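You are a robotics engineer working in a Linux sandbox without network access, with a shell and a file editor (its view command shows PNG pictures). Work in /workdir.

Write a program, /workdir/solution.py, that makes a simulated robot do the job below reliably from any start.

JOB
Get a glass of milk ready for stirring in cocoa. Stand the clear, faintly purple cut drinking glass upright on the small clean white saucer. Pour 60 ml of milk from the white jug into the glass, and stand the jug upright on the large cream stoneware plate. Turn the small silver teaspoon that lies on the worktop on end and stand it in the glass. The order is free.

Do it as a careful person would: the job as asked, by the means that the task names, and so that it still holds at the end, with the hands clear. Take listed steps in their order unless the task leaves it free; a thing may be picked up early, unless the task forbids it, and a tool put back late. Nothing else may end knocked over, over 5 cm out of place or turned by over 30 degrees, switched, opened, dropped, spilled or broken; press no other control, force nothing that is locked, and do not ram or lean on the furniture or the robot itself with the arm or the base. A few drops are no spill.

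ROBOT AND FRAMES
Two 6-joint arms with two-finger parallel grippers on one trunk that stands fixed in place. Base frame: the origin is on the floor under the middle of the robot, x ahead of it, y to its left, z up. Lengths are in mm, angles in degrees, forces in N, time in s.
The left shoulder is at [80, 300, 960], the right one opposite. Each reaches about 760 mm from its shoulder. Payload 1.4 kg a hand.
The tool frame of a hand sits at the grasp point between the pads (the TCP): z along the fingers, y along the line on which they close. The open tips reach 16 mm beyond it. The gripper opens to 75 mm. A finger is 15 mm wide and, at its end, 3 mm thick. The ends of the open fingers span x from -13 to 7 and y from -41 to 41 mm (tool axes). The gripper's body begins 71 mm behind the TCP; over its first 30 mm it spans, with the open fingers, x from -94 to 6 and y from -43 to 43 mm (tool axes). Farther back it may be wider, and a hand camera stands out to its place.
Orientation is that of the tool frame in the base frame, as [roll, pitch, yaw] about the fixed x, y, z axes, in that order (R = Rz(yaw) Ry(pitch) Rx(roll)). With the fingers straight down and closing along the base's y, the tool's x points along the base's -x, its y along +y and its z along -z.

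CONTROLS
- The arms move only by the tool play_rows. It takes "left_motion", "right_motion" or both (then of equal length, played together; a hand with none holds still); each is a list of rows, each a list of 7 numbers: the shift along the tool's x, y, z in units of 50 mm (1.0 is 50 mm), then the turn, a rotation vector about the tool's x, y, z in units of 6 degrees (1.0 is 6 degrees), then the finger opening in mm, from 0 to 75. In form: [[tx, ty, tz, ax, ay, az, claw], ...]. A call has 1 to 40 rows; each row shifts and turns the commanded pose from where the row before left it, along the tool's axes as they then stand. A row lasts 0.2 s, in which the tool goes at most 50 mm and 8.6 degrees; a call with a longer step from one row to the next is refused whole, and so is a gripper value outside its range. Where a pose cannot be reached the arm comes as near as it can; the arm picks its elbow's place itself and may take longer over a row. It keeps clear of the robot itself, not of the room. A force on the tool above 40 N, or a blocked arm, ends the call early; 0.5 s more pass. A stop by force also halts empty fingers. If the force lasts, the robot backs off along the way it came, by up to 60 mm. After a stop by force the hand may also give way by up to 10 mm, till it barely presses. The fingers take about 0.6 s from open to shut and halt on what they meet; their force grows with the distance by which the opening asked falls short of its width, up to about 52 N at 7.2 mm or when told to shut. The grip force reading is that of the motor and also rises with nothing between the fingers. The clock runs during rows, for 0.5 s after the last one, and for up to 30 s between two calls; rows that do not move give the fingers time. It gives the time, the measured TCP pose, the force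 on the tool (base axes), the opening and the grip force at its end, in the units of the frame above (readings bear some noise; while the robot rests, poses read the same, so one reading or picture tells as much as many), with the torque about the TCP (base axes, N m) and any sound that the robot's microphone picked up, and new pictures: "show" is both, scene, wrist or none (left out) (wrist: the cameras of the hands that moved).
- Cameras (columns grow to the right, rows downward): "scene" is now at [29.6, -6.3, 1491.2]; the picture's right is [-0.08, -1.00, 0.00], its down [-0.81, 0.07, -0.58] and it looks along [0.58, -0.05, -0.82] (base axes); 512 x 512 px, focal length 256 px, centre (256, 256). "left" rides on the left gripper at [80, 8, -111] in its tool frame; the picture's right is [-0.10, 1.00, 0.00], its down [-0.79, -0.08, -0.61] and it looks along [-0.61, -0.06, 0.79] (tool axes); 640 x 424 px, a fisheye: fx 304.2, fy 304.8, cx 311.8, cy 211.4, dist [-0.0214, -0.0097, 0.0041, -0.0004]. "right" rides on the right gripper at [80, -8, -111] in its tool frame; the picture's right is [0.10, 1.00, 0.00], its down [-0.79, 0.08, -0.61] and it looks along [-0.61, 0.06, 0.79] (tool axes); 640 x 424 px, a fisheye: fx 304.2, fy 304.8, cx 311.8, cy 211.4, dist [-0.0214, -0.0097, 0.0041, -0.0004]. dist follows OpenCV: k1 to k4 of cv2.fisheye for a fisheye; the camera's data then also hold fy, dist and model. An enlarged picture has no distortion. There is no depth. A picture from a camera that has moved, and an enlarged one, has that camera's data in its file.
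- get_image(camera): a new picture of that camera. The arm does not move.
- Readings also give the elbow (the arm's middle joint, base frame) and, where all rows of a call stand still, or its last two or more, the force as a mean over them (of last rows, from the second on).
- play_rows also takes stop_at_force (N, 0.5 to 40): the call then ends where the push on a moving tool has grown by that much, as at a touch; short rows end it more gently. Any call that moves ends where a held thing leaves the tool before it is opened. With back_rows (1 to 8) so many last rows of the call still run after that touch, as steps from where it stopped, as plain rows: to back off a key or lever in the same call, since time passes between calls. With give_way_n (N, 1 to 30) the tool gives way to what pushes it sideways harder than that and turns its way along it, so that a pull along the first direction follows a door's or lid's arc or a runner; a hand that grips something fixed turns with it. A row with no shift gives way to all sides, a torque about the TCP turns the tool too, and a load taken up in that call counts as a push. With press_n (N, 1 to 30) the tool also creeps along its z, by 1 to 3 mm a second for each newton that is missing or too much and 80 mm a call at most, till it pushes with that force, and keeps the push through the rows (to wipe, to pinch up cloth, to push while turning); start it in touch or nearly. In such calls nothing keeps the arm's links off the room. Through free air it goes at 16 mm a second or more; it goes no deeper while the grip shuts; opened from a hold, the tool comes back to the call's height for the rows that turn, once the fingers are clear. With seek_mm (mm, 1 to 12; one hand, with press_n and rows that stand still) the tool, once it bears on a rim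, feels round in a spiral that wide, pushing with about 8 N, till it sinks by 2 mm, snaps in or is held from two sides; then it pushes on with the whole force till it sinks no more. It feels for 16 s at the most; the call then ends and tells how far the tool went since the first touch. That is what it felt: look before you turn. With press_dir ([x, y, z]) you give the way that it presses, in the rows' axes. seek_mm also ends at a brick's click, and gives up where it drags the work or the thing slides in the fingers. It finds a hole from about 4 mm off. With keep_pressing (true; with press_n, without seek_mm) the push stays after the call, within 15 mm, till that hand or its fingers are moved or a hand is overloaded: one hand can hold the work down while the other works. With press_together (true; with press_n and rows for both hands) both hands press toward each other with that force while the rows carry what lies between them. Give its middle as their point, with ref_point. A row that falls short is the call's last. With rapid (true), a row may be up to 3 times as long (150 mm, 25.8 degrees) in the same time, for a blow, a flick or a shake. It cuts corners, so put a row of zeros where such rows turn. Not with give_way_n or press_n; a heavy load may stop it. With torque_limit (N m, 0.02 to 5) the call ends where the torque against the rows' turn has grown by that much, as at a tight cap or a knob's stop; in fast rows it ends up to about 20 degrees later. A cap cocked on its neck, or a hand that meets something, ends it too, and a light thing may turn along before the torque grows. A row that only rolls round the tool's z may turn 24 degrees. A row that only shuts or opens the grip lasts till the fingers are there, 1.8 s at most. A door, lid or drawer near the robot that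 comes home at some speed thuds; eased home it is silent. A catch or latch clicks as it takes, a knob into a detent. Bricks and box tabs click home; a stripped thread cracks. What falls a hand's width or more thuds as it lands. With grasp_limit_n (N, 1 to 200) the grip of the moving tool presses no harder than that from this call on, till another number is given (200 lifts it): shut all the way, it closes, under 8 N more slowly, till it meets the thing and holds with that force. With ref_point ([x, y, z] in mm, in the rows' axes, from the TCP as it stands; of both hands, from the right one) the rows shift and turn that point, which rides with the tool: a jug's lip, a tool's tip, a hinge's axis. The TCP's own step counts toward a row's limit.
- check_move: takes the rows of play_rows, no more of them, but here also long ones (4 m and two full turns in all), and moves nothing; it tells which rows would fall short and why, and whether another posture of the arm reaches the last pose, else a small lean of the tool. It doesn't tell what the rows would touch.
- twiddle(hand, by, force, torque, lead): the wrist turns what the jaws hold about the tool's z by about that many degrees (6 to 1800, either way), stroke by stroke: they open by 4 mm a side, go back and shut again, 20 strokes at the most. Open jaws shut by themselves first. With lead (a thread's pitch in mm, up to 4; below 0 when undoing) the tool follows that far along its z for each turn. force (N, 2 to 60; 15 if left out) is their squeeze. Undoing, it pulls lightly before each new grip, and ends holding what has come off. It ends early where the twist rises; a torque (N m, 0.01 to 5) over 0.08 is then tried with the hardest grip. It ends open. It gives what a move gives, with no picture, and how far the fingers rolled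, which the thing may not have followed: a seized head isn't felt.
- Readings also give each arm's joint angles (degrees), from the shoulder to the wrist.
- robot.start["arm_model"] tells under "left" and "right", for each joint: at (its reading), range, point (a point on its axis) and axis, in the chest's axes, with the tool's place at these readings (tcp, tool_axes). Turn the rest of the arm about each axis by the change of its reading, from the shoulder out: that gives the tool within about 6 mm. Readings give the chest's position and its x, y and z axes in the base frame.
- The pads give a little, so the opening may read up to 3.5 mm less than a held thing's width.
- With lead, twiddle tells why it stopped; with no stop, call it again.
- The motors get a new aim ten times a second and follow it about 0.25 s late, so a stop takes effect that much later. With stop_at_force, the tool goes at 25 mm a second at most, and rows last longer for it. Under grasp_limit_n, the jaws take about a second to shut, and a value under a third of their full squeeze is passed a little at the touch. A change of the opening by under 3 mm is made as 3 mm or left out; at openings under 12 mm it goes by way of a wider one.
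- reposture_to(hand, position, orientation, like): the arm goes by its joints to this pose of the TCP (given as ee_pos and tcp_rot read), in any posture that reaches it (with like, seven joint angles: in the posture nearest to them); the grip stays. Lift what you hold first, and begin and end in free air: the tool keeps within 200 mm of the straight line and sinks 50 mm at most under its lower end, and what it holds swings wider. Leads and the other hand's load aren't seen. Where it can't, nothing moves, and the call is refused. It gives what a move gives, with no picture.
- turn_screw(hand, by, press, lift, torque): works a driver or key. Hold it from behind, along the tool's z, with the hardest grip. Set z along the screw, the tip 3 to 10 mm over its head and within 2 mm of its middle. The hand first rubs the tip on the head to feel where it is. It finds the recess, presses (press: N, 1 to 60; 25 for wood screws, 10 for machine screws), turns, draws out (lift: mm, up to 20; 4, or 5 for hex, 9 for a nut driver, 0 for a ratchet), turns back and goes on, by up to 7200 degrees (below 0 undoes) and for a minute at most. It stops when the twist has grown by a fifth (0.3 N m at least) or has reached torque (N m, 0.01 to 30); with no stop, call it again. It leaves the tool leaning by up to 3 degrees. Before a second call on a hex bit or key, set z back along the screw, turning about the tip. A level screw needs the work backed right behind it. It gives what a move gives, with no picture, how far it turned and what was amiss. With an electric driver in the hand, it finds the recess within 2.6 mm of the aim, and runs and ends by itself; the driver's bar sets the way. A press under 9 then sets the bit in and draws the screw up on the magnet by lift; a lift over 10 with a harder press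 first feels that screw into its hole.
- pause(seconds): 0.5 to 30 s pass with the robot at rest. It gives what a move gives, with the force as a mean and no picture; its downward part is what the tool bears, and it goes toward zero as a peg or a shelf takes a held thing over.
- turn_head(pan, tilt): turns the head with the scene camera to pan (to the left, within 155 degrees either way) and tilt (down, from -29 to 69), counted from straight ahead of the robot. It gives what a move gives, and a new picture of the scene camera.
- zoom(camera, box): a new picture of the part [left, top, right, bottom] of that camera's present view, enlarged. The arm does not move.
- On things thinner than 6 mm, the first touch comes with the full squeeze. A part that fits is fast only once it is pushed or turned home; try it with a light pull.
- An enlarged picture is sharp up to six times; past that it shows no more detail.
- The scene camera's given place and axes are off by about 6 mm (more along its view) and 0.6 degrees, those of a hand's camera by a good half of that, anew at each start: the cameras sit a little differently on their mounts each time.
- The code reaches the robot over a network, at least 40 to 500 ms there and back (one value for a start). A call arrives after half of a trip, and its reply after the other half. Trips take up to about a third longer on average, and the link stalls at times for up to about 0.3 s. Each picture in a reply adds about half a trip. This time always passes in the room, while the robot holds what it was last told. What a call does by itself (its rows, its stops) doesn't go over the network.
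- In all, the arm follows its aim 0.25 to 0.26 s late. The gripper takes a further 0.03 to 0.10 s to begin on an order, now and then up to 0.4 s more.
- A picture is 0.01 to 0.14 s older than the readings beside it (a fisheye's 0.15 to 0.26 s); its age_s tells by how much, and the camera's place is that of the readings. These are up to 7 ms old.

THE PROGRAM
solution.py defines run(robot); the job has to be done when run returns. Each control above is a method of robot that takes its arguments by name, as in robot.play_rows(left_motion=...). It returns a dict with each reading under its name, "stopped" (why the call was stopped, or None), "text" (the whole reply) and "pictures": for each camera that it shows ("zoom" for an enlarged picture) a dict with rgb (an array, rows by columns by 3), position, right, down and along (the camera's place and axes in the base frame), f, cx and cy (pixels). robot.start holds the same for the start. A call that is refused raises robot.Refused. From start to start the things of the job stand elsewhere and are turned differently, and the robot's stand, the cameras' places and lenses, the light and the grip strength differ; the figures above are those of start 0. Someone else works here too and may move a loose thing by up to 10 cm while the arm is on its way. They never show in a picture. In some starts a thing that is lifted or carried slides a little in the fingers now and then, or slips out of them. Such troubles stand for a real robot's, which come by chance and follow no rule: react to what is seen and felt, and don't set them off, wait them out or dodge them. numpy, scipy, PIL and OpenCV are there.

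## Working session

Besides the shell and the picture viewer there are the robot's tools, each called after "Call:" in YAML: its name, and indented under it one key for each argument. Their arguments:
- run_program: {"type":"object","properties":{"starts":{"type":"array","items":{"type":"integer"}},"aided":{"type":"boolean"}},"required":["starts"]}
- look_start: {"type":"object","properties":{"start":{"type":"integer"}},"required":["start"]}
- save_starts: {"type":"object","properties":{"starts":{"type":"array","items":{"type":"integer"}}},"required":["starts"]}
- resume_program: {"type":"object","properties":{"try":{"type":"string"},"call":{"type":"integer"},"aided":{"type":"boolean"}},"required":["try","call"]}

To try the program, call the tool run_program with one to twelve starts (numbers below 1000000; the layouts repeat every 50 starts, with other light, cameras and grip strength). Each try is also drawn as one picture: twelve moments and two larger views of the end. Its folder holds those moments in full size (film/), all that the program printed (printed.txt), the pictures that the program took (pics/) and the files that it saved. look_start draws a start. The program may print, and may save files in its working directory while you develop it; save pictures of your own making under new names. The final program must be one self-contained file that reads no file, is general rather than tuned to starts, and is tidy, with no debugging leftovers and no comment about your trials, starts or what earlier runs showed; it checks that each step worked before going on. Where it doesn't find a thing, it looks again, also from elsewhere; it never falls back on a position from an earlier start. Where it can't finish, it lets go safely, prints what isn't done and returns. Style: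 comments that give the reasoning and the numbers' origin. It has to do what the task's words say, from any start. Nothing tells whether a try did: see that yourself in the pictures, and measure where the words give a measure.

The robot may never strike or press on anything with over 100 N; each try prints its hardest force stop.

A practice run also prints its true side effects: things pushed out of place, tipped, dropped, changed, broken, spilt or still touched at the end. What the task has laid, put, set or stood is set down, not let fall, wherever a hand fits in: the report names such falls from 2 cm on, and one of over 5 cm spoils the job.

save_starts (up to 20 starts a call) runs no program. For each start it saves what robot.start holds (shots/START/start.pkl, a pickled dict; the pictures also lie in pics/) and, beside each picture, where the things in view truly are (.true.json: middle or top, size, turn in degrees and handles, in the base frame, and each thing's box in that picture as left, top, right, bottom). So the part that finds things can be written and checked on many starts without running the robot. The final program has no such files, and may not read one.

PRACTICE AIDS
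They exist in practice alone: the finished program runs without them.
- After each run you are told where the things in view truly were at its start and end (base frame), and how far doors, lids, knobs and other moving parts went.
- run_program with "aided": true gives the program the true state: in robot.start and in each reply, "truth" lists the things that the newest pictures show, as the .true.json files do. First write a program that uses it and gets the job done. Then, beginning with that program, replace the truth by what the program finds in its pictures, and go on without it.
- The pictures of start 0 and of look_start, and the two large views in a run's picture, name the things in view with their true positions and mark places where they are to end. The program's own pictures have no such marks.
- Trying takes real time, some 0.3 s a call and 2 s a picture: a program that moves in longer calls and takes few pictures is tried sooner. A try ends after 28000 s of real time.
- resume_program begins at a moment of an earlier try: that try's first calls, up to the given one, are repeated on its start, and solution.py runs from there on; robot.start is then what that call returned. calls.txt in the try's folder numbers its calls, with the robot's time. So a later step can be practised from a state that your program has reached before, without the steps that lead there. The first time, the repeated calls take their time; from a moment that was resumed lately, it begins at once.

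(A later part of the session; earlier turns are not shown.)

```bash
cd /workdir && wc -l src/*.py && cat src/a_head.py src/b_robot.py
```

```text
  176 src/a_head.py
  265 src/b_robot.py
  159 src/c_calibrate.py
  228 src/d_things.py
  135 src/e_room.py
  337 src/f_plan.py
   35 src/g_milk.py
  516 src/h_job.py
 1851 total
"""Get a glass of milk ready for stirring in cocoa.

Lengths are in mm, angles in degrees, poses 4 x 4 matrices in the base frame.
"""
import collections
import itertools
import math

import cv2
import numpy as np
from scipy.spatial.distance import cdist
from scipy.spatial.transform import Rotation

TOP = 900.0                                 # height of the worktop
UP = np.array([0.0, 0.0, 1.0])
SIDE = {"left": 1.0, "right": -1.0}


class Trouble(Exception):
    """A step did not go as planned; the job looks again and starts that step anew."""


# ------------------------------------------------------------------------------------------------
# Geometry
# ------------------------------------------------------------------------------------------------

def cos_sin(angle):
    return math.cos(math.radians(angle)), math.sin(math.radians(angle))


def rx(angle):
    c, s = cos_sin(angle)
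    return np.array([[1, 0, 0], [0, c, -s], [0, s, c]])


def ry(angle):
    c, s = cos_sin(angle)
    return np.array([[c, 0, s], [0, 1, 0], [-s, 0, c]])


def rz(angle):
    c, s = cos_sin(angle)
    return np.array([[c, -s, 0], [s, c, 0], [0, 0, 1]])


def turn(vector):
    return Rotation.from_rotvec(vector, degrees=True).as_matrix()


def turn_vector(rotation):
    return Rotation.from_matrix(rotation).as_rotvec(degrees=True)


def pose(rotation, place):
    matrix = np.eye(4)
    matrix[:3, :3] = rotation
    matrix[:3, 3] = place
    return matrix


def inverse(matrix):
    return pose(matrix[:3, :3].T, -matrix[:3, :3].T @ matrix[:3, 3])


def moved(matrix, shift):
    return pose(matrix[:3, :3], matrix[:3, 3] + shift)


def apply(matrix, points):
    return np.asarray(points, float) @ matrix[:3, :3].T + matrix[:3, 3]


def level(azimuth):
    """The level unit vector at this azimuth."""
    return np.array([*cos_sin(azimuth), 0.0])


def azimuth_of(vector):
    return math.degrees(math.atan2(vector[1], vector[0]))


def wrap(angle):
    return (angle + 180) % 360 - 180


def unit(vectors):
    return vectors / np.maximum(np.linalg.norm(vectors, axis=-1, keepdims=True), 1e-9)


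def apart(a, b):
    """Distance between two places as seen from above."""
    return math.hypot(a[0] - b[0], a[1] - b[1])


def gap(a, b):
    """Shift and turn between two poses."""
    trace = np.sum(a[:3, :3] * b[:3, :3])
    return (np.linalg.norm(a[:3, 3] - b[:3, 3]),
            math.degrees(math.acos(min(1.0, max(-1.0, (trace - 1) / 2)))))


def straight(start, end, mm=20.0, degrees=5.0):
    """Poses on the straight way from start (left out) to end, at most so far apart."""
    shift, angle = gap(start, end)
    count = max(1, math.ceil(max(shift / mm, angle / degrees)))
    vector = turn_vector(start[:3, :3].T @ end[:3, :3])
    return [pose(start[:3, :3] @ turn(vector * s), start[:3, 3] + (end[:3, 3] - start[:3, 3]) * s)
            for s in np.arange(1, count + 1) / count]


# ------------------------------------------------------------------------------------------------
# The arm as a mechanism
# ------------------------------------------------------------------------------------------------
# Joints: base yaw, shoulder, elbow, wrist pitch, wrist yaw, roll. Lengths and ranges are those of
# robot.start["arm_model"]; the elbow's range stops short of the straight arm, at 14 degrees.

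UPPER_ARM, FOREARM, FOREARM_RISE, WRIST, HAND, HAND_DROP = 264.0, 245.0, 60.0, 74.0, 166.3, 44.0
LOWEST = np.array([-148.0, -88, 18, -88, -88, -118])
HIGHEST = np.array([148.0, 118, 175, 88, 88, 118])
FINGERS_AHEAD = np.array([[0.0, 0, 1], [0, 1, 0], [-1, 0, 0]])     # level, the camera below them
MASSES = np.array([1.2, 1.0, 0.45, 0.4, 0.55])                      # kg, links from the upper arm on


def aim(azimuth, pitch, roll=0.0):
    """Orientation of fingers that point toward azimuth, by pitch below the level."""
    return rz(azimuth) @ ry(pitch) @ rx(roll) @ FINGERS_AHEAD


def chain(base, q):
    """A point on each joint's axis, these axes, and the tool's pose."""
    yawed = rz(q[0])
    shoulder = base + 20 * yawed[:, 0]
    elbow = shoulder + yawed @ ry(q[1]) @ [0, 0, UPPER_ARM]
    wrist = elbow + yawed @ ry(q[1] + q[2] - 90) @ [FOREARM, 0, FOREARM_RISE]
    pitched = yawed @ ry(q[1] + q[2] + q[3] - 90)
    palm = wrist + WRIST * pitched[:, 0]
    rolled = pitched @ rz(q[4]) @ rx(q[5])
    return (np.array([base, shoulder, elbow, wrist, palm, palm]),
            np.array([UP, yawed[:, 1], yawed[:, 1], yawed[:, 1], pitched[:, 2], rolled[:, 0]]),
            pose(rolled @ FINGERS_AHEAD, palm + rolled @ [HAND, 0, -HAND_DROP]))


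def tool_at(base, q):
    return chain(base, q)[2]


def joints_for(base, tool):
    """The joint angles, elbow up, for a tool pose; beyond the arm's length, those of the straight arm."""
    palm = tool[:3, 3] - HAND * tool[:3, 2] - HAND_DROP * tool[:3, 0] - base
    yaw = azimuth_of(palm)
    fingers = rz(-yaw) @ tool[:3, 2]
    wrist_yaw = math.degrees(math.asin(max(-1.0, min(1.0, fingers[1]))))
    pitch = math.degrees(math.atan2(-fingers[2], fingers[0]))
    c, s = cos_sin(pitch)
    out, up = math.hypot(palm[0], palm[1]) - 20 - WRIST * c, palm[2] + WRIST * s
    lower = math.hypot(FOREARM, FOREARM_RISE)
    span = min(max(math.hypot(out, up), 50), UPPER_ARM + lower - 1e-3)
    bend = (UPPER_ARM ** 2 + lower ** 2 - span ** 2) / (2 * UPPER_ARM * lower)
    lean = (UPPER_ARM ** 2 + span ** 2 - lower ** 2) / (2 * UPPER_ARM * span)
    shoulder = math.degrees(math.atan2(out, up) - math.acos(lean))
    elbow = 180 - math.degrees(math.acos(bend) - math.atan2(FOREARM_RISE, FOREARM))
    rolled = (rz(yaw) @ ry(pitch) @ rz(wrist_yaw)).T @ tool[:3, 1]
    return np.array([yaw, shoulder, elbow, wrap(pitch - shoulder - elbow + 90), wrist_yaw,
                     math.degrees(math.atan2(rolled[2], rolled[1]))])


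def gravity_torques(q, load_at):
    """Joint torques (N m) from the arm's own weight, and from 1 N at load_at (tool frame)."""
    points, axes, tool = chain(np.zeros(3), q)
    middles = np.array([(points[1] + points[2]) / 2, (points[2] + points[3]) / 2, points[4],
                        points[4] + 40 * tool[:3, 2], points[4] + 80 * tool[:3, 2],
                        apply(tool, load_at)])
    levers = (middles[None] - points[:, None]) / 1000
    per_newton = levers[..., 0] * axes[:, None, 1] - levers[..., 1] * axes[:, None, 0]
    borne = np.arange(1, 6)[None] >= np.arange(6)[:, None]
    return (per_newton[:, :5] * borne) @ (9.81 * MASSES), per_newton[:, 5]


# ------------------------------------------------------------------------------------------------
# Cameras
# ------------------------------------------------------------------------------------------------

def camera_pose(picture):
    left, _, right = np.linalg.svd(np.array([picture[k] for k in ("right", "down", "along")]).T)
    return pose(left @ right, picture["position"])


def gripper_hulls(opening):
    """Corners (tool frame) of the gripper's body and fingers, a little oversize."""
    hulls = [np.array(list(itertools.product((-94, 7), (-46, 46), (-64, -108))), float)]
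    for side in (1, -1):
        corners = [(x, y, 19) for x in (-8, 6) for y in (-2, 5)]
        corners += [(x, y, z) for x in (-20, 7) for y, z in ((27, -40), (30, -66), (-10, -66))]
        hulls.append((np.array(corners) + [0, opening / 2, 0]) * [1, side, 1])
    return hulls


class View:
    """A picture, the true pose of its camera, and which of its pixels show the room."""

    def __init__(self, picture, camera):
        self.rgb = picture["rgb"]
        self.camera = camera
        self.eye = camera[:3, 3]
        self.focal = np.array([picture["f"], picture.get("fy", picture["f"])])
        self.centre = np.array([picture["cx"], picture["cy"]]) - 0.5    # pixel middles are whole
        self.fisheye = picture.get("dist") if picture.get("model") == "fisheye" else None
        self.size = np.array(self.rgb.shape[1::-1])
        self.clear = np.ones(self.rgb.shape[:2], np.uint8)
        if self.fisheye is not None:        # the lens's image circle ends 60 degrees off its axis
            rows, columns = np.indices(self.clear.shape)
            self.clear[np.hypot(columns - self.centre[0], rows - self.centre[1]) > self.focal[0]] = 0

    def pixels(self, points):
        """Where points of the room lie in the picture."""
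        local = (points - self.eye) @ self.camera[:3, :3]
        if self.fisheye is None:
            flat = local[..., :2] / np.maximum(local[..., 2:], 1e-3)
        else:
            radius = np.maximum(np.hypot(local[..., 0], local[..., 1]), 1e-9)
            angle = np.minimum(np.arctan2(radius, local[..., 2]), 1.5)
            bent = angle * np.polyval([*self.fisheye[::-1], 1.0], angle * angle)
            flat = local[..., :2] * (bent / radius)[..., None]
        return np.clip(flat * self.focal + self.centre, -9999, 9999)

    def hide(self, points):
        """Leave out what lies behind the convex hull of these points."""
        cv2.fillConvexPoly(self.clear, cv2.convexHull(np.round(self.pixels(points)).astype(np.int32)), 0)


def sample(image, pixels):
    """The image's values between pixels, for any array of pixel places; 0 outside it."""
    flat = pixels.reshape(-1, 2).astype(np.float32)
    padded = np.pad(flat, ((0, 1024 - len(flat) % 1024), (0, 0))).reshape(-1, 1024, 2)
    values = cv2.remap(image, padded, None, cv2.INTER_LINEAR)
    return values.reshape(-1, *image.shape[2:])[:len(flat)].reshape(pixels.shape[:-1] + image.shape[2:])


# ------------------------------------------------------------------------------------------------
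# Moving soft arms accurately
# ------------------------------------------------------------------------------------------------
# Measured on these arms: the motors yield by COMPLIANCE, stick within FRICTION of their aim, and the
# links beyond the encoders bend by about BEND. Commands lead the wanted pose by these amounts.

COMPLIANCE = np.degrees(1 / np.array([80.0, 80, 80, 10, 10, 10]))      # degrees per N m
FRICTION = np.array([0.2, 0.45, 0.5, 0.4, 0.35, 0.3])                   # degrees
BEND = np.array([0.0, 0.06, 0.06, 0.12, 0.87, 0.0])                     # degrees per N m
OPEN = 75.0


def read_pose(reply, hand):
    return pose(Rotation.from_euler("xyz", reply[hand + "_tcp_rot"], degrees=True).as_matrix(),
                reply[hand + "_ee_pos"])


class Arm:
    """What is known of one arm. All poses but 'command' are true ones, not the motors' readings."""

    def __init__(self, hand, reply):
        self.hand = hand
        self.read_base = np.array([60.0, 300.0 * SIDE[hand], 960.0])
        self.base = self.read_base          # the next four come from the calibration
        self.offset = np.zeros(6)           # true minus read joint angles
        self.bend = BEND
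        self.mount = np.eye(4)              # the hand camera's true pose in its given one
        self.load, self.load_at = 0.0, np.zeros(3)      # N, and where it hangs in the tool frame
        self.opening = OPEN
        self.restart(reply)

    def restart(self, reply):
        """Take the present pose as the commanded one, as it about is after a stop."""
        self.command = read_pose(reply, self.hand)
        self.goal = self.tool(reply)
        self.trim = np.zeros(6)             # what settling has added to the joints' commands
        self.heading = np.zeros(6)          # the way that each joint last turned, -1 to 1

    def misreading(self, q):
        """True minus read joint angles in this posture."""
        own, per_newton = gravity_torques(q, self.load_at)
        return self.offset + self.bend * (own + self.load * per_newton)

    def joints(self, reply):
        q = joints_for(self.read_base, read_pose(reply, self.hand))
        return q + self.misreading(q)

    def tool(self, reply):
        return tool_at(self.base, self.joints(reply))

    def camera(self, reply, picture):
        given = inverse(read_pose(reply, self.hand)) @ camera_pose(picture)
        return self.tool(reply) @ given @ self.mount

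    def leeway(self, tool):
        """Degrees that the tightest joint has left at this tool pose; negative out of reach."""
        q = joints_for(self.base, tool) - self.offset
        return float(np.minimum(q - LOWEST, HIGHEST - q).min())

    def by_joints(self, start, end, mm=35.0, degrees=7.0):
        """Poses on the way on which all joints turn evenly from start (left out) to end."""
        first, last = joints_for(self.base, start), joints_for(self.base, end)
        count = 4
        while True:
            way = [tool_at(self.base, first + (last - first) * k / count) for k in range(count + 1)]
            excess = (np.max([gap(a, b) for a, b in zip(way, way[1:])], axis=0) / [mm, degrees]).max()
            if excess <= 1:
                return way[1:]
            count = math.ceil(count * excess)

    def command_for(self, goal):
        """The pose to command so that the tool goes on from its last goal to this one."""
        q, last = joints_for(self.base, goal), joints_for(self.base, self.goal)
        self.goal = goal
        self.heading = np.clip(self.heading + (q - last) / 0.3, -1, 1)
        self.trim = self.trim * math.exp(-np.abs(q - last).max() / 25)      # it holds only nearby
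        sag = COMPLIANCE * self.load * gravity_torques(q, self.load_at)[1]
        return tool_at(self.read_base, q - self.misreading(q) - sag + FRICTION * self.heading + self.trim)

    def rows(self, way):
        """Rows for play_rows that lead the tool through these poses."""
        rows = []
        for goal in way:
            for step in straight(self.command, self.command_for(goal), 48, 8.4):    # a row's limits
                change = inverse(self.command) @ step
                rows.append([*(change[:3, 3] / 50), *(turn_vector(change[:3, :3]) / 6), self.opening])
                self.command = step
        return [[float(value) for value in row] for row in rows]


class Body:
    """The robot: moves in true poses, and pictures with true camera poses."""

    def __init__(self, robot):
        self.robot = robot
        self.reply = robot.start
        self.arms = {hand: Arm(hand, robot.start) for hand in SIDE}
        self.head_error = np.eye(4)         # the scene camera's true pose in its given one
        self.head_picture = robot.start["pictures"]["scene"]

    def tool(self, hand):
        return self.arms[hand].tool(self.reply)

    def width(self, hand):
        return self.reply[hand + "_grip_width"]

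    def play(self, ways, **options):
        """Lead one hand or both through their lists of poses."""
        rows = {hand: self.arms[hand].rows(way) for hand, way in ways.items()}
        length = max(map(len, rows.values()))
        for hand, own in rows.items():
            own += [[0.0] * 6 + [float(self.arms[hand].opening)]] * (length - len(own))
        for first in range(0, length, 40):
            self.reply = self.robot.play_rows(
                **{hand + "_motion": own[first:first + 40] for hand, own in rows.items()}, **options)
            if self.reply["stopped"]:
                for hand in ways:
                    self.arms[hand].restart(self.reply)
                raise Trouble("the move was stopped: " + self.reply["stopped"])

    def settle(self, hand, within=1.2, rounds=3):
        """Take out what friction and load leave between the tool and its goal."""
        arm = self.arms[hand]
        for _ in range(rounds):
            if gap(self.tool(hand), arm.goal)[0] < within:
                break
            arm.trim = arm.trim + 0.7 * (joints_for(arm.base, arm.goal) - arm.joints(self.reply))
            self.play({hand: [arm.goal]})

    def bear(self, hand):
        """While the tool hangs low, its load is heavier than thought: far out, 1 N is worth 15 mm."""
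        arm = self.arms[hand]
        q = joints_for(arm.base, arm.goal)
        sagged = tool_at(arm.base, q + (COMPLIANCE + arm.bend) * gravity_torques(q, arm.load_at)[1])
        for _ in range(3):
            low = arm.goal[2, 3] - self.tool(hand)[2, 3]
            if low < 4:
                break
            arm.load += min(low / (arm.goal[2, 3] - sagged[2, 3]), 0.8)
            NOTE('bear', '%.1f %.2f' % (low, arm.load))
            self.play({hand: [arm.goal]})

    def resync(self, hand):
        """Rows are relative, so set the commanded pose outright. For a hand in free air."""
        arm = self.arms[hand]
        command = arm.command_for(arm.goal)
        angles = Rotation.from_matrix(command[:3, :3]).as_euler("xyz", degrees=True)
        try:
            self.reply = self.robot.reposture_to(hand=hand, position=command[:3, 3].tolist(),
                                                 orientation=angles.tolist(),
                                                 like=list(self.reply[hand + "_joint angles"]))
            arm.command = command
        except self.robot.Refused:          # nothing has moved; settling takes out what drift there is
            pass

    def hand_picture(self, hand):
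        return self.robot.get_image(camera=hand)["pictures"][hand]

    def hand_view(self, hand, picture=None):
        picture = picture or self.hand_picture(hand)
        view = View(picture, self.arms[hand].camera(self.reply, picture))
        for hull in gripper_hulls(self.width(hand)):
            view.hide(apply(self.tool(hand), hull))
        return view

    def head_view(self, corners, focal):
        """The part of the scene camera's view that holds these points, joined from enlargements."""
        whole = self.head_picture
        camera = camera_pose(whole) @ self.head_error
        pixels = View(whole, camera).pixels(np.asarray(corners, float))
        side = int(512 * whole["f"] / focal)
        low, high = np.clip(pixels.min(0), 0, 512).astype(int), np.clip(pixels.max(0), 0, 512).astype(int)
        extent = np.maximum(high - low, side)
        low = np.clip((low + high - extent) // 2, 0, 512 - extent)
        scale = 512 / side
        joined = {"f": whole["f"] * scale, "cx": (whole["cx"] - low[0]) * scale,
                  "cy": (whole["cy"] - low[1]) * scale,
                  "rgb": np.zeros((*(extent[::-1] * scale).astype(int), 3), np.uint8)}
        counts = np.ceil((extent - 2) / (side - 2)).astype(int)
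        for left, top in itertools.product(*(np.linspace(low[k], low[k] + extent[k] - side, counts[k])
                                             .astype(int).tolist() for k in (0, 1))):
            part = self.robot.zoom(camera="scene", box=[left, top, left + side, top + side])
            part = part["pictures"]["zoom"]
            ratio = joined["f"] / part["f"]
            place = np.array([[ratio, 0, joined["cx"] - 0.5 - ratio * (part["cx"] - 0.5)],
                              [0, ratio, joined["cy"] - 0.5 - ratio * (part["cy"] - 0.5)]])
            cv2.warpAffine(part["rgb"], place, joined["rgb"].shape[1::-1], joined["rgb"],
                           cv2.INTER_CUBIC, cv2.BORDER_TRANSPARENT)
        view = View(joined, camera)
        view.clear[~view.rgb.any(2)] = 0
        for hand in SIDE:
            self.hide_arm(view, hand)
        return view

    def hide_arm(self, view, hand):
        arm = self.arms[hand]
        joints, _, tool = chain(arm.base, arm.joints(self.reply))
        box = np.array(list(itertools.product((-1, 1), repeat=3)))
        for a, b in zip(joints[1:5], [*joints[2:5], apply(tool, [-44, 0, -120])]):
            view.hide(np.concatenate([a + 36 * box, b + 36 * box]))
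        view.hide(apply(tool, np.concatenate([[80, 0, -111] + 20 * box, [0, 0, -135] + 12 * box])))
        for hull in gripper_hulls(self.width(hand)):
            view.hide(apply(tool, hull))
```

```bash
cd /workdir && cat src/e_room.py src/f_plan.py
```

```text
# ------------------------------------------------------------------------------------------------
# The room: what stands where, and what is in the way
# ------------------------------------------------------------------------------------------------
# Everything is enclosed in upright discs. For a thing, in its own frame: x, y, bottom, top, radius.

BULK = {"glass": [(0, 0, 0, GLASS_HEIGHT, 38)],
        "jug": [(0, 0, 0, 101, 38), (-50, 0, 25, 95, 13), (-67, 0, 38, 90, 11)],
        "spoon": [(0, 0, 0, 13, 21)] + [(x, 0, 0, 15, 11) for x in (-30, -50, -70, -90, -110)],
        "saucer": [(0, 0, 0, SAUCER_RIM, SAUCER_RADIUS)],
        "plate": [(0, 0, 0, PLATE_RIM, PLATE_RADIUS)]}
SPOON_IN_GLASS = (0, 0, 100, 145, 48)       # its handle may lean over the rim at any side
DISHES = {"saucer": (SAUCER_RADIUS, SAUCER_FLOOR), "plate": (PLATE_RADIUS, PLATE_FLOOR)}
NEAR, FAR = np.array([250.0, -620.0]), np.array([830.0, 620.0])     # corners of the arms' range


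def lattice(xs, ys, zs):
    return np.stack(np.meshgrid(xs, ys, zs, indexing="ij"), 3).astype(float)


def front_edge(view, behind):
    """The x of the worktop's front edge, which lies before the given x.

    It is the first line across the whole worktop, coming from the back: the sheen on the edge's
    rounding, some 12 mm in. The median across leaves the things out.
    """
    xs = np.arange(behind, NEAR[0], -1.0)
    pixels = view.pixels(lattice(xs, np.arange(-400, 500, 4), [TOP])[:, :, 0])
    grey = sample(np.log(view.rgb.astype(np.float32).mean(2) + 10), pixels)
    lines = np.nonzero(np.abs(np.median(grey[3:] - grey[:-3], axis=1)) > 0.045)[0]
    return (xs[lines[0]] if len(lines) else behind) - 12


def find_clutter(view, edge):
    """Discs (x, y, top, radius) around all that the view's clear part shows on the worktop.

    Bare worktop is of one hue, without sharp edges, and in one piece with its front strip. On any
    other spot something may stand, as high as the line of sight stays off bare worktop.
    """
    points = lattice(np.arange(edge + 30, FAR[0], 12), np.arange(-756, 757, 12), TOP + np.arange(0, 140, 5))
    pixels = view.pixels(points)
    strip = pixels[:6, 35:-20, 0]
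    colours = relative_colours(view)
    colours -= np.median(sample(colours, strip), axis=(0, 1))
    alike = (tint(colours) < 0.16) & (colours.mean(2) > -0.7)
    smooth = edge_field(view.rgb, 1.5)[..., 2] < 0.6
    pieces = cv2.connectedComponents(view.clear * (alike & smooth), connectivity=4)[1]
    votes = np.bincount(sample(pieces.astype(np.float32), np.round(strip)).astype(int).ravel())
    covered = view.clear * ~np.isin(pieces, np.nonzero(votes[1:] > 15)[0] + 1)
    covered = cv2.morphologyEx(covered, cv2.MORPH_OPEN, np.ones((7, 7), np.uint8))      # specks
    heights = 5.0 * np.cumprod(sample(covered, pixels), axis=2).sum(2)
    return np.insert(points[:, :, 0] + UP * heights[..., None], 3, 8, axis=2)[heights > 0]


def mouth_changed(before, after, glass):
    """Whether two views from one place differ over the glass. A spoon changes 150 square mm and more."""
    pixels = after.pixels(glass + lattice(range(-60, 51), range(-50, 51), [GLASS_HEIGHT + 10]))
    change = sample(relative_colours(after) - relative_colours(before), pixels).mean(3)
    return int(np.sum(np.abs(change - np.median(change)) > 0.1)) > 40


class Room:
    def __init__(self):
        self.things = {}                    # name: frame; the spoon only while it lies about
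        self.spoon_in_glass = False
        self.edge = NEAR[0]
        self.clutter = np.zeros((0, 4))

    def place(self, name):
        return self.things[name][:3, 3]

    def support(self, place):
        """The height at which a glass, jug or spoon stands at this place."""
        for dish, (radius, floor) in DISHES.items():
            if dish in self.things and apart(place, self.place(dish)) < radius - 15:
                return TOP + floor
        return TOP

    def bulk(self, name):
        return np.array(BULK[name] + [SPOON_IN_GLASS] * (name == "glass" and self.spoon_in_glass), float)

    def hide(self, view, name):
        """Leave a thing out of a view."""
        for x, y, bottom, top, radius in self.bulk(name):
            rings = np.concatenate([ring(radius + 6, height, 16) for height in (bottom - 3, top + 3)])
            view.hide(apply(self.things[name], rings + [x, y, 0]))

    def obstacles(self, *without):
        """Discs (x, y, top, radius) around everything; the worktop is one with a huge radius."""
        discs = [self.clutter] * ("clutter" not in without)
        discs += [[(self.edge + 1e6, 0, TOP, 1e6)]] * ("worktop" not in without)
        for name, frame in self.things.items():
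            if name not in without:
                bulk = self.bulk(name)
                discs.append(np.column_stack([apply(frame, bulk[:, [0, 1, 3]]), bulk[:, 4]]))
        return np.concatenate(discs)

    def set_clutter(self, discs):
        """Its heights are upper bounds, which are plainly too high right beside a known thing."""
        known = self.obstacles("clutter", "worktop")
        self.clutter = discs[(cdist(discs[:, :2], known[:, :2]) - known[:, 3]).min(1) > 24]


def needed_lift(discs, obstacles, margin):
    """How far moving discs (pose, disc; x, y, bottom, radius) have to rise to clear the obstacles.

    The margin, one number or one for each pose, is kept both beside and above them.
    """
    margin = np.broadcast_to(np.reshape(margin, (-1, 1)), discs.shape[:2]).ravel()
    flat = discs.reshape(-1, 4)
    reach = obstacles[:, 3:] + flat[:, 3].max() + margin.max()
    near = obstacles[((obstacles[:, :2] + reach > flat[:, :2].min(0))
                      & (obstacles[:, :2] - reach < flat[:, :2].max(0))).all(1)
                     & (obstacles[:, 2] + margin.max() > flat[:, 2].min())]
    beside = cdist(flat[:, :2], near[:, :2]) - near[:, 3] < (flat[:, 3] + margin)[:, None]
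    tops = np.where(beside, near[:, 2], -np.inf).max(1, initial=-np.inf)
    return np.maximum(tops + margin - flat[:, 2], 0).reshape(discs.shape[:2]).max(1)


def discs_at(frames, parts):
    """The discs of parts (x, y, z, radius, depth of its bottom below z) that ride in these frames."""
    frames = np.asarray(frames)
    places = parts[:, :3] @ frames[:, :3, :3].transpose(0, 2, 1) + frames[:, None, :3, 3]
    return np.concatenate([places - UP * parts[:, 4:], np.broadcast_to(parts[:, 3:4], (*places.shape[:2], 1))], 2)


def hand_parts(opening):
    """Balls that enclose the fingers, the gripper's body, its camera and the wrist (tool frame)."""
    balls = [(80, 0, -111, 24), (40, 0, -120, 22), (-44, 0, -135, 42), (-44, 0, -190, 40)]
    for side in (1, -1):
        balls += [(x, side * (opening / 2 + out), z, radius) for x, out, z, radius
                  in ((-2, 2, 10, 7), (-3, 5, -9, 10), (-5, 10, -31, 15), (-6, 12, -55, 18))]
        balls += [(x, side * 22, -93, 27) for x in (-18, -70)]
    return np.array([(*ball, ball[3]) for ball in balls], float)


# ------------------------------------------------------------------------------------------------
# Planning
# ------------------------------------------------------------------------------------------------
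# A grip is the tool's pose in the thing's frame. Choices come as (cost, choice); a cost of 1 is
# about one mild drawback. The fingers slope down, so that the camera under them clears the worktop.

def backed(tool, distance):
    return moved(tool, -distance * tool[:3, 2])


def with_fingertips(grips):
    """The flat grips also 7 mm shorter, for what stands at the very end of the arm's reach."""
    return grips + [(cost + 2, backed(grip, 7)) for cost, grip in grips if grip[2, 2] > -0.4]


# The glass is taken 20 mm under its rim, where it is narrowest and hangs steady.
GLASS_GRIPS = with_fingertips([(abs(pitch - 35) / 12, pose(aim(azimuth, pitch), [0, 0, 90]))
                               for pitch in (35, 27, 43, 20, 50, 12) for azimuth in range(0, 360, 12)])


def jug_grip(azimuth, pitch):
    """The jug is taken by its neck: its thin handle would pivot between the fingers."""
    return pose(aim(azimuth, pitch), [0, 0, 87])


# From behind, the fingers pass over the handle or, the flatter they are, on both sides of it.
JUG_GRIPS = with_fingertips([(abs(pitch - 38) / 12 + (azimuth > 90) / 2, jug_grip(azimuth, pitch))
                             for pitch, spread in ((38, 44), (46, 44), (29, 33), (20, 22), (12, 22))
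                             for azimuth in (*range(-spread, spread + 1, 11), *range(128, 233, 13))])
# For pouring, one finger goes through the handle and the other under the spout: the jug then tips
# by about the wrist's roll and cannot swing between the pads. Askew, the finger's root clears the handle.
SKEW = 12.0
POURING_GRIP = pose(aim(-93 - SKEW, 33), [0, 0, 62])


def spoon_grip(along, azimuth, tilt, lean):
    """A pinch from above whose fingertips, 16 mm beyond the TCP, just rest on the worktop."""
    rotation = rx(lean) @ aim(azimuth, 90 + tilt)
    return pose(rotation, [along, 0, 0] - (18 + 0.1 * abs(tilt)) * rotation[:, 2])


# Pinched 20 mm from its end, the spoon reaches the glass's floor with the fingers above the rim.
STANDING_GRIPS = [(abs(lean) / 8, spoon_grip(-98, 180, 0, lean)) for lean in (0, 10, -10)]
SHIFTING_GRIPS = [(abs(tilt) / 15 + abs(lean) / 10, spoon_grip(-50, azimuth, tilt, lean))
                  for azimuth in (0, 180) for tilt in (0, 15, -15, 30, -30, 42, -42)
                  for lean in (0, 12, -12, 24, -24)]

Handling = collections.namedtuple("Handling", "approach opening squeeze widths weight balance")
# The length of the straight approach, the opening for it, the grip's force, the widths that it may
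# then read, the weight (N), and where that acts in the thing's frame.
HANDLING = {"glass": Handling(110, OPEN, 30, (62, 73), 2.5, (0, 0, 45)),
            "jug": Handling(110, OPEN, 200, (53, 73), 3.0, (0, 0, 40)),
            "spoon": Handling(50, 32, 200, (2, 14), 0.2, (-35, 0, 7))}
SPOON_ABOVE = 122.0         # its tip then hangs 20 mm over the rim
MOST_TILT = 95.0            # the jug is then all but empty

Move = collections.namedtuple("Move", "cost hand name grip target")
Pouring = collections.namedtuple("Pouring", "cost azimuth watch")


def stops_before(name, grip):
    """Where the hand stops to look on its way to a grip. The spoon shows whole from over its middle."""
    stop = backed(grip, HANDLING[name].approach)
    if name == "spoon":
        return [moved(stop, [-50 - apply(grip, [0, 0, 18])[0], 0, 0])]
    return [stop, backed(grip, 65)]


def any_yaw(place, cost=0.0):
    return [(cost, pose(rz(yaw), place)) for yaw in range(0, 360, 12)]


def cheapest(choices):
    choices = [choice for choice in choices if choice and choice[0] < math.inf]
    return min(choices, key=lambda choice: choice[0], default=None)


def tipped_jug(glass, azimuth, tilt):
    """The jug's frame when it is tipped toward azimuth over the glass at this place.

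    The lip comes to 12 mm before the glass's middle while the jug tips to 35 degrees, when even a
    well filled one does not run yet. Its height keeps the belly and the lower finger 9 mm off the rim.
    """
    lip = (glass - np.interp(tilt, [0, 35], [85, 12]) * level(azimuth)
           + np.interp(tilt, [0, 20, 40, 65], [125, 158, 158, 148]) * UP)
    rotation = rz(azimuth) @ ry(tilt) @ rz(SKEW)
    return pose(rotation, lip - rotation @ JUG_LIP)


class Planner:
    """Chooses hands, grips, places and ways. It moves nothing."""

    def __init__(self, arms, room):
        self.arms, self.room = arms, room
        self.failed = []                    # tool poses of grips that came to nothing

    def reach_cost(self, hand, poses, needed=3):
        """Nothing while all joints stay 20 degrees inside their ranges; endless under the needed leeway.

        Under 10 degrees there is little room left to correct the hand's place and to bear a load.
        """
        least = 20.0
        for tool in poses:
            least = min(least, self.arms[hand].leeway(tool))
            if least < needed:
                return math.inf
        return np.interp(least, [-5, 3, 6, 10, 20], [24, 6, 3, 0.8, 0])

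    def stance_cost(self, hand, poses, opening, obstacles):
        """The same, and dearer with anything within 25 mm of the hand; endless within 7."""
        cost = self.reach_cost(hand, poses)
        if cost == math.inf:
            return cost
        discs = discs_at(poses, hand_parts(opening))
        for margin, extra in ((25, 0), (15, 1), (7, 3)):
            if not needed_lift(discs, obstacles, margin).any():
                return cost + extra
        return math.inf

    def grip_cost(self, hand, name, frame, grip, obstacles):
        if self.arms[hand].leeway(frame @ grip) < 3:
            return math.inf
        poses = frame @ np.array([grip, backed(grip, HANDLING[name].approach), *stops_before(name, grip)[-1:]])
        return self.stance_cost(hand, poses, HANDLING[name].opening, obstacles)

    def picks(self, name, grips, hands):
        """The grips that can be taken now: cost, hand and grip, the best first."""
        frame, obstacles = self.room.things[name], self.room.obstacles(name, "worktop")
        picks = [(cost + self.grip_cost(hand, name, frame, grip, obstacles)
                  + 1.5 * sum(max(gap(frame @ grip, tool)) < 20 for tool in self.failed), hand, grip)
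                 for hand in hands for cost, grip in grips]
        return sorted((pick for pick in picks if pick[0] < math.inf), key=lambda pick: pick[0])

    def free_way(self, hand, end, held=None):
        """The way of an empty hand, or one with these held parts, and how deep it cuts into things.

        All joints turn evenly; where something is in between, the shoulder first swings the arm up.
        """
        arm = self.arms[hand]
        parts = hand_parts(arm.opening) if held is None else np.concatenate([hand_parts(arm.opening), held])
        obstacles = self.room.obstacles(*["spoon"] * (held is not None))
        ways = []
        for swings in ((0, 0), (0, 10), (10, 0), (12, 12), (0, 25), (25, 0), (25, 25), (45, 45)):
            stops = [tool_at(arm.base, joints_for(arm.base, tool) - [0, swing, 0, 0, 0, 0])
                     for tool, swing in zip((arm.goal, end), swings)]
            stops = [arm.goal, *(stop for stop, swing in zip(stops, swings) if swing), end]
            way = [tool for a, b in zip(stops, stops[1:]) for tool in arm.by_joints(a, b)]
            # The ends lie near things on purpose, so the margin grows from there on to 25 mm.
            places = np.array(way)[:, :3, 3]
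            from_ends = cdist(places, [arm.goal[:3, 3], end[:3, 3]]).min(1)
            depth = needed_lift(discs_at(way, parts), obstacles, np.minimum(0.25 * from_ends, 25)).max()
            ways.append((depth, way))
            if depth == 0:
                break
        return cheapest(ways)

    def carry_way(self, move, needed=3, slid=0.0):
        """Cost and tool poses for carrying a thing upright to just above its target, or None.

        It passes 14 mm over whatever is beneath, so that little harm is done should it slip, and
        round high things rather than over them. It may have slid so many mm down the fingers.
        """
        _, hand, name, grip, end = move
        start, bulk = self.room.things[name], self.room.bulk(name)
        parts = np.column_stack([bulk[:, [0, 1, 2, 4]], np.full(len(bulk), slid + 10.0 * (name == "spoon"))])
        fingers = hand_parts(HANDLING[name].widths[1])
        obstacles = self.room.obstacles(name)
        shift, angle = gap(start, end)
        ways = []
        for detour in (0, 50, -50, 100, -100, 160, -160):
            length = math.hypot(shift, 2.3 * detour)
            frames = np.array([start, *straight(start, end, 16 * max(shift, 1) / max(length, 1), 4)])
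            bow = detour * np.sin(np.linspace(0, np.pi, len(frames)))
            frames[:, :3, 3] += bow[:, None] * np.cross(UP, level(azimuth_of(end[:3, 3] - start[:3, 3])))
            if frames[:, 0, 3].min() < min(start[0, 3], end[0, 3], self.room.edge + 50) - 1:
                continue
            discs = np.concatenate([discs_at(frames, parts), discs_at(frames @ grip, fingers)], 1)
            lift = needed_lift(discs, obstacles, 14)
            lift = (lift - 12 * np.abs(np.subtract.outer(*[range(len(lift))] * 2))).max(1)      # ramps
            way = [moved(frame, UP * rise) @ grip for frame, rise in zip(frames, lift)]
            close_calls = np.maximum(needed_lift(discs, obstacles, 28) - lift, 0).mean()
            ways.append((self.reach_cost(hand, way, needed) + length / 300 + angle / 180 + lift.mean() / 20
                         + lift.max() / 40 + close_calls / 30, way))
        return cheapest(ways)

    def move(self, name, grips, targets, hands=tuple(SIDE)):
        """The best way to take a thing by one of these grips to one of these frames, or None."""
        obstacles = self.room.obstacles(name, "worktop")
        moves = [Move(cost + extra + self.grip_cost(hand, name, target, grip, obstacles), hand, name, grip, target)
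                 for cost, hand, grip in self.picks(name, grips, hands) for extra, target in targets]
        carried = []
        for move in sorted(moves, key=lambda move: move.cost)[:150]:
            if move.cost == math.inf or len(carried) == 10:
                break
            way = self.carry_way(move)
            if way:
                carried.append(move._replace(cost=move.cost + way[0]))
        return cheapest(carried)

    def spot_cost(self, name, frame, roomy):
        """For setting a thing down on the worktop: endless within 20 mm of another, nothing if roomy."""
        bulk = self.room.bulk(name)
        places, others = apply(frame, bulk[:, :3]), self.room.obstacles(name, "worktop")
        space = (cdist(places[:, :2], others[:, :2]) - others[:, 3] - bulk[:, 4:]).min()
        if space < 20 or (places[:, 0] - bulk[:, 4]).min() < self.room.edge + 20:
            return math.inf
        return 2 * max(0.0, 1 - space / roomy) ** 2

    def resting_place(self, move):
        """A move of the held thing to the nearest free spot; the given one, back, is worth 15 cm more."""
        here, obstacles = self.room.things[move.name], self.room.obstacles(move.name, "worktop")
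        moves = [move._replace(cost=apart(here[:3, 3], move.target[:3, 3]) / 100 - 1.5)]
        for shift in grid(120, 20):
            target = pose(rz(azimuth_of(here[:3, 0])), [*(here[:2, 3] + shift[:2]), TOP])
            moves.append(move._replace(target=target, cost=np.linalg.norm(shift) / 100
                                       + self.spot_cost(move.name, target, 40)
                                       + self.grip_cost(move.hand, move.name, target, move.grip, obstacles) / 4))
        return cheapest(moves)

    def saucer_places(self):
        return any_yaw(self.room.place("saucer") + UP * SAUCER_FLOOR)

    def plate_places(self):
        """The plate's middle, and places on its flat that lie nearer to the arm."""
        middle = self.room.place("plate") + UP * PLATE_FLOOR
        inward = level(azimuth_of(self.arms["right"].base - middle))
        return [target for off in (0, 25, 50) for target in any_yaw(middle + off * inward, off / 15)]

    def turn_jug(self):
        """A move that leaves the jug out of the way, turned as well for the pouring grip as can be."""
        def misfit(frame):
            azimuth = azimuth_of((frame @ POURING_GRIP)[:3, 2])
            turned = abs(wrap(azimuth - azimuth_of(frame[:3, 3] - self.arms["right"].base)))
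            return turned / 20 + min(self.grip_cost("right", "jug", frame, POURING_GRIP, obstacles), 6)

        obstacles = self.room.obstacles("jug", "worktop")
        targets = [(cost / 3 + misfit(frame), frame) for cost, frame in self.plate_places()]
        return self.move("jug", JUG_GRIPS, targets, ["right"])

    def fetch_jug(self):
        """A move, by either hand, that leaves the jug on the worktop with its handle toward the right arm."""
        targets = []
        for place in lattice(self.room.edge + np.arange(90, 250, 30), range(-200, 121, 40), [TOP]).reshape(-1, 3):
            outward = place - self.arms["right"].base
            for off in range(-60, 61, 20):
                frame = pose(rz(azimuth_of(outward) + off), place)
                if gap(frame, self.room.things["jug"])[0] > 30:
                    targets.append((self.spot_cost("jug", frame, 60) + abs(off) / 30
                                    + abs(np.linalg.norm(outward) - 520) / 50, frame))
        return self.move("jug", JUG_GRIPS, [target for target in targets if target[0] < math.inf])

    def pouring(self, glass):
        """How the right hand pours into a glass at this place while the left one watches, or None."""
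        obstacles = self.room.obstacles("jug", "glass", "worktop")
        radial = azimuth_of(glass - self.arms["right"].base)
        tipping = cheapest(
            (self.stance_cost("right", [tipped_jug(glass, azimuth, tilt) @ POURING_GRIP
                                        for tilt in (85, 0, 35, 65)], 68, obstacles), azimuth)
            for azimuth in radial + np.arange(80, 141, 10))
        watching = tipping and self.watch(glass)
        return watching and Pouring(tipping[0] + watching[0], tipping[1], watching[1])

    def watch(self, glass):
        """Cost and pose for the left camera to look at the milk's level, edge-on from its own height."""
        obstacles, low_ones = self.room.obstacles("glass"), self.room.obstacles("glass", "worktop")
        choices = []
        for azimuth, distance in itertools.product(range(-75, -14, 10), (235, 270, 210, 305)):
            eye = glass + UP * 21 - distance * level(azimuth)
            sight = np.array([[(*(glass - run * level(azimuth))[:2], glass[2] + 3, 30)
                               for run in range(40, distance, 25)]])
            if not needed_lift(sight, low_ones, 0).any():
                tool = pose(aim(azimuth, 22), eye - aim(azimuth, 22) @ [80, 8, -111])
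                choices.append((self.stance_cost("left", [tool], OPEN, obstacles) + abs(distance - 235) / 70
                                + abs(azimuth + 45) / 60, tool))
        return cheapest(choices)

    def pour(self):
        """The pouring, and the move that brings the jug to its beginning; or None."""
        glass = self.room.place("glass")
        pouring = self.picks("jug", [(0, POURING_GRIP)], ["right"]) and self.pouring(glass)
        move = pouring and Move(0, "right", "jug", POURING_GRIP, tipped_jug(glass, pouring.azimuth, 0))
        return (pouring, move) if move and self.carry_way(move) else None

    def glass_for_pouring(self):
        """A move of the glass to a free spot near the front where it can be poured into, or None."""
        spots = []
        for place in lattice(self.room.edge + np.arange(62, 230, 22), range(-220, 200, 22), [TOP]).reshape(-1, 3):
            cost = self.spot_cost("glass", pose(np.eye(3), place), 90)
            pouring = cost < math.inf and self.pouring(place)
            if pouring:
                spots.append((cost + pouring.cost + place[0] / -400, place))
        stands = self.room.things["glass"]
        for _, place in sorted(spots, key=lambda spot: spot[0])[:12]:
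            self.room.things["glass"] = pose(np.eye(3), place)
            works = self.pour()
            self.room.things["glass"] = stands
            move = works and self.move("glass", GLASS_GRIPS, any_yaw(place))
            if move:
                return move
        return None

    def spoon_parts(self, grip):
        """Balls around the held spoon, in the tool frame."""
        bulk = self.room.bulk("spoon")
        return np.column_stack([apply(inverse(grip), bulk[:, :3] + 7 * UP), bulk[:, 4], bulk[:, 4]])

    def spoon_to_glass(self, picks):
        """A move that hangs the spoon in the glass, with its tip 3 mm over the floor, or None."""
        obstacles = self.room.obstacles("spoon", "glass")
        origin = self.room.place("glass") + UP * (GLASS_FLOOR + 3 + SPOON_EDGE[-1, 0])
        moves = []
        for (cost, hand, grip), yaw in itertools.product(picks, range(0, 360, 10)):
            rotation = rz(yaw) @ ry(90)
            target = pose(rotation, origin - 7 * rotation[:, 2])
            tool = target @ grip
            poses = [moved(tool, UP * SPOON_ABOVE), tool, moved(backed(tool, 75), UP * 20)]
            aside = abs(wrap(azimuth_of(tool[:3, 2]) - azimuth_of(origin - self.arms[hand].base)))
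            moves.append(Move(cost + self.stance_cost(hand, poses, 32, obstacles) + aside / 60,
                              hand, "spoon", grip, target))
        return cheapest(moves)

    def shift_spoon(self):
        """A move that lays the spoon in front of the left arm, turned so that its end can be pinched."""
        obstacles = self.room.obstacles("spoon", "worktop")
        targets = []
        for middle in lattice(self.room.edge + np.arange(45, 170, 30), range(150, 451, 50), [TOP]).reshape(-1, 3):
            for yaw in range(0, 360, 20):
                frame = pose(rz(yaw), middle + 49 * level(yaw))
                cost = self.spot_cost("spoon", frame, 100)
                if cost < math.inf and gap(frame, self.room.things["spoon"])[0] > 20:
                    pinch = min(extra + self.grip_cost("left", "spoon", frame, grip, obstacles)
                                for extra, grip in STANDING_GRIPS)
                    targets.append((cost + min(pinch, 8 + abs(wrap(yaw - 180)) / 30)
                                    + apart(middle, self.room.place("spoon")) / 300, frame))
        return self.move("spoon", SHIFTING_GRIPS, sorted(targets, key=lambda target: target[0])[:200])
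```

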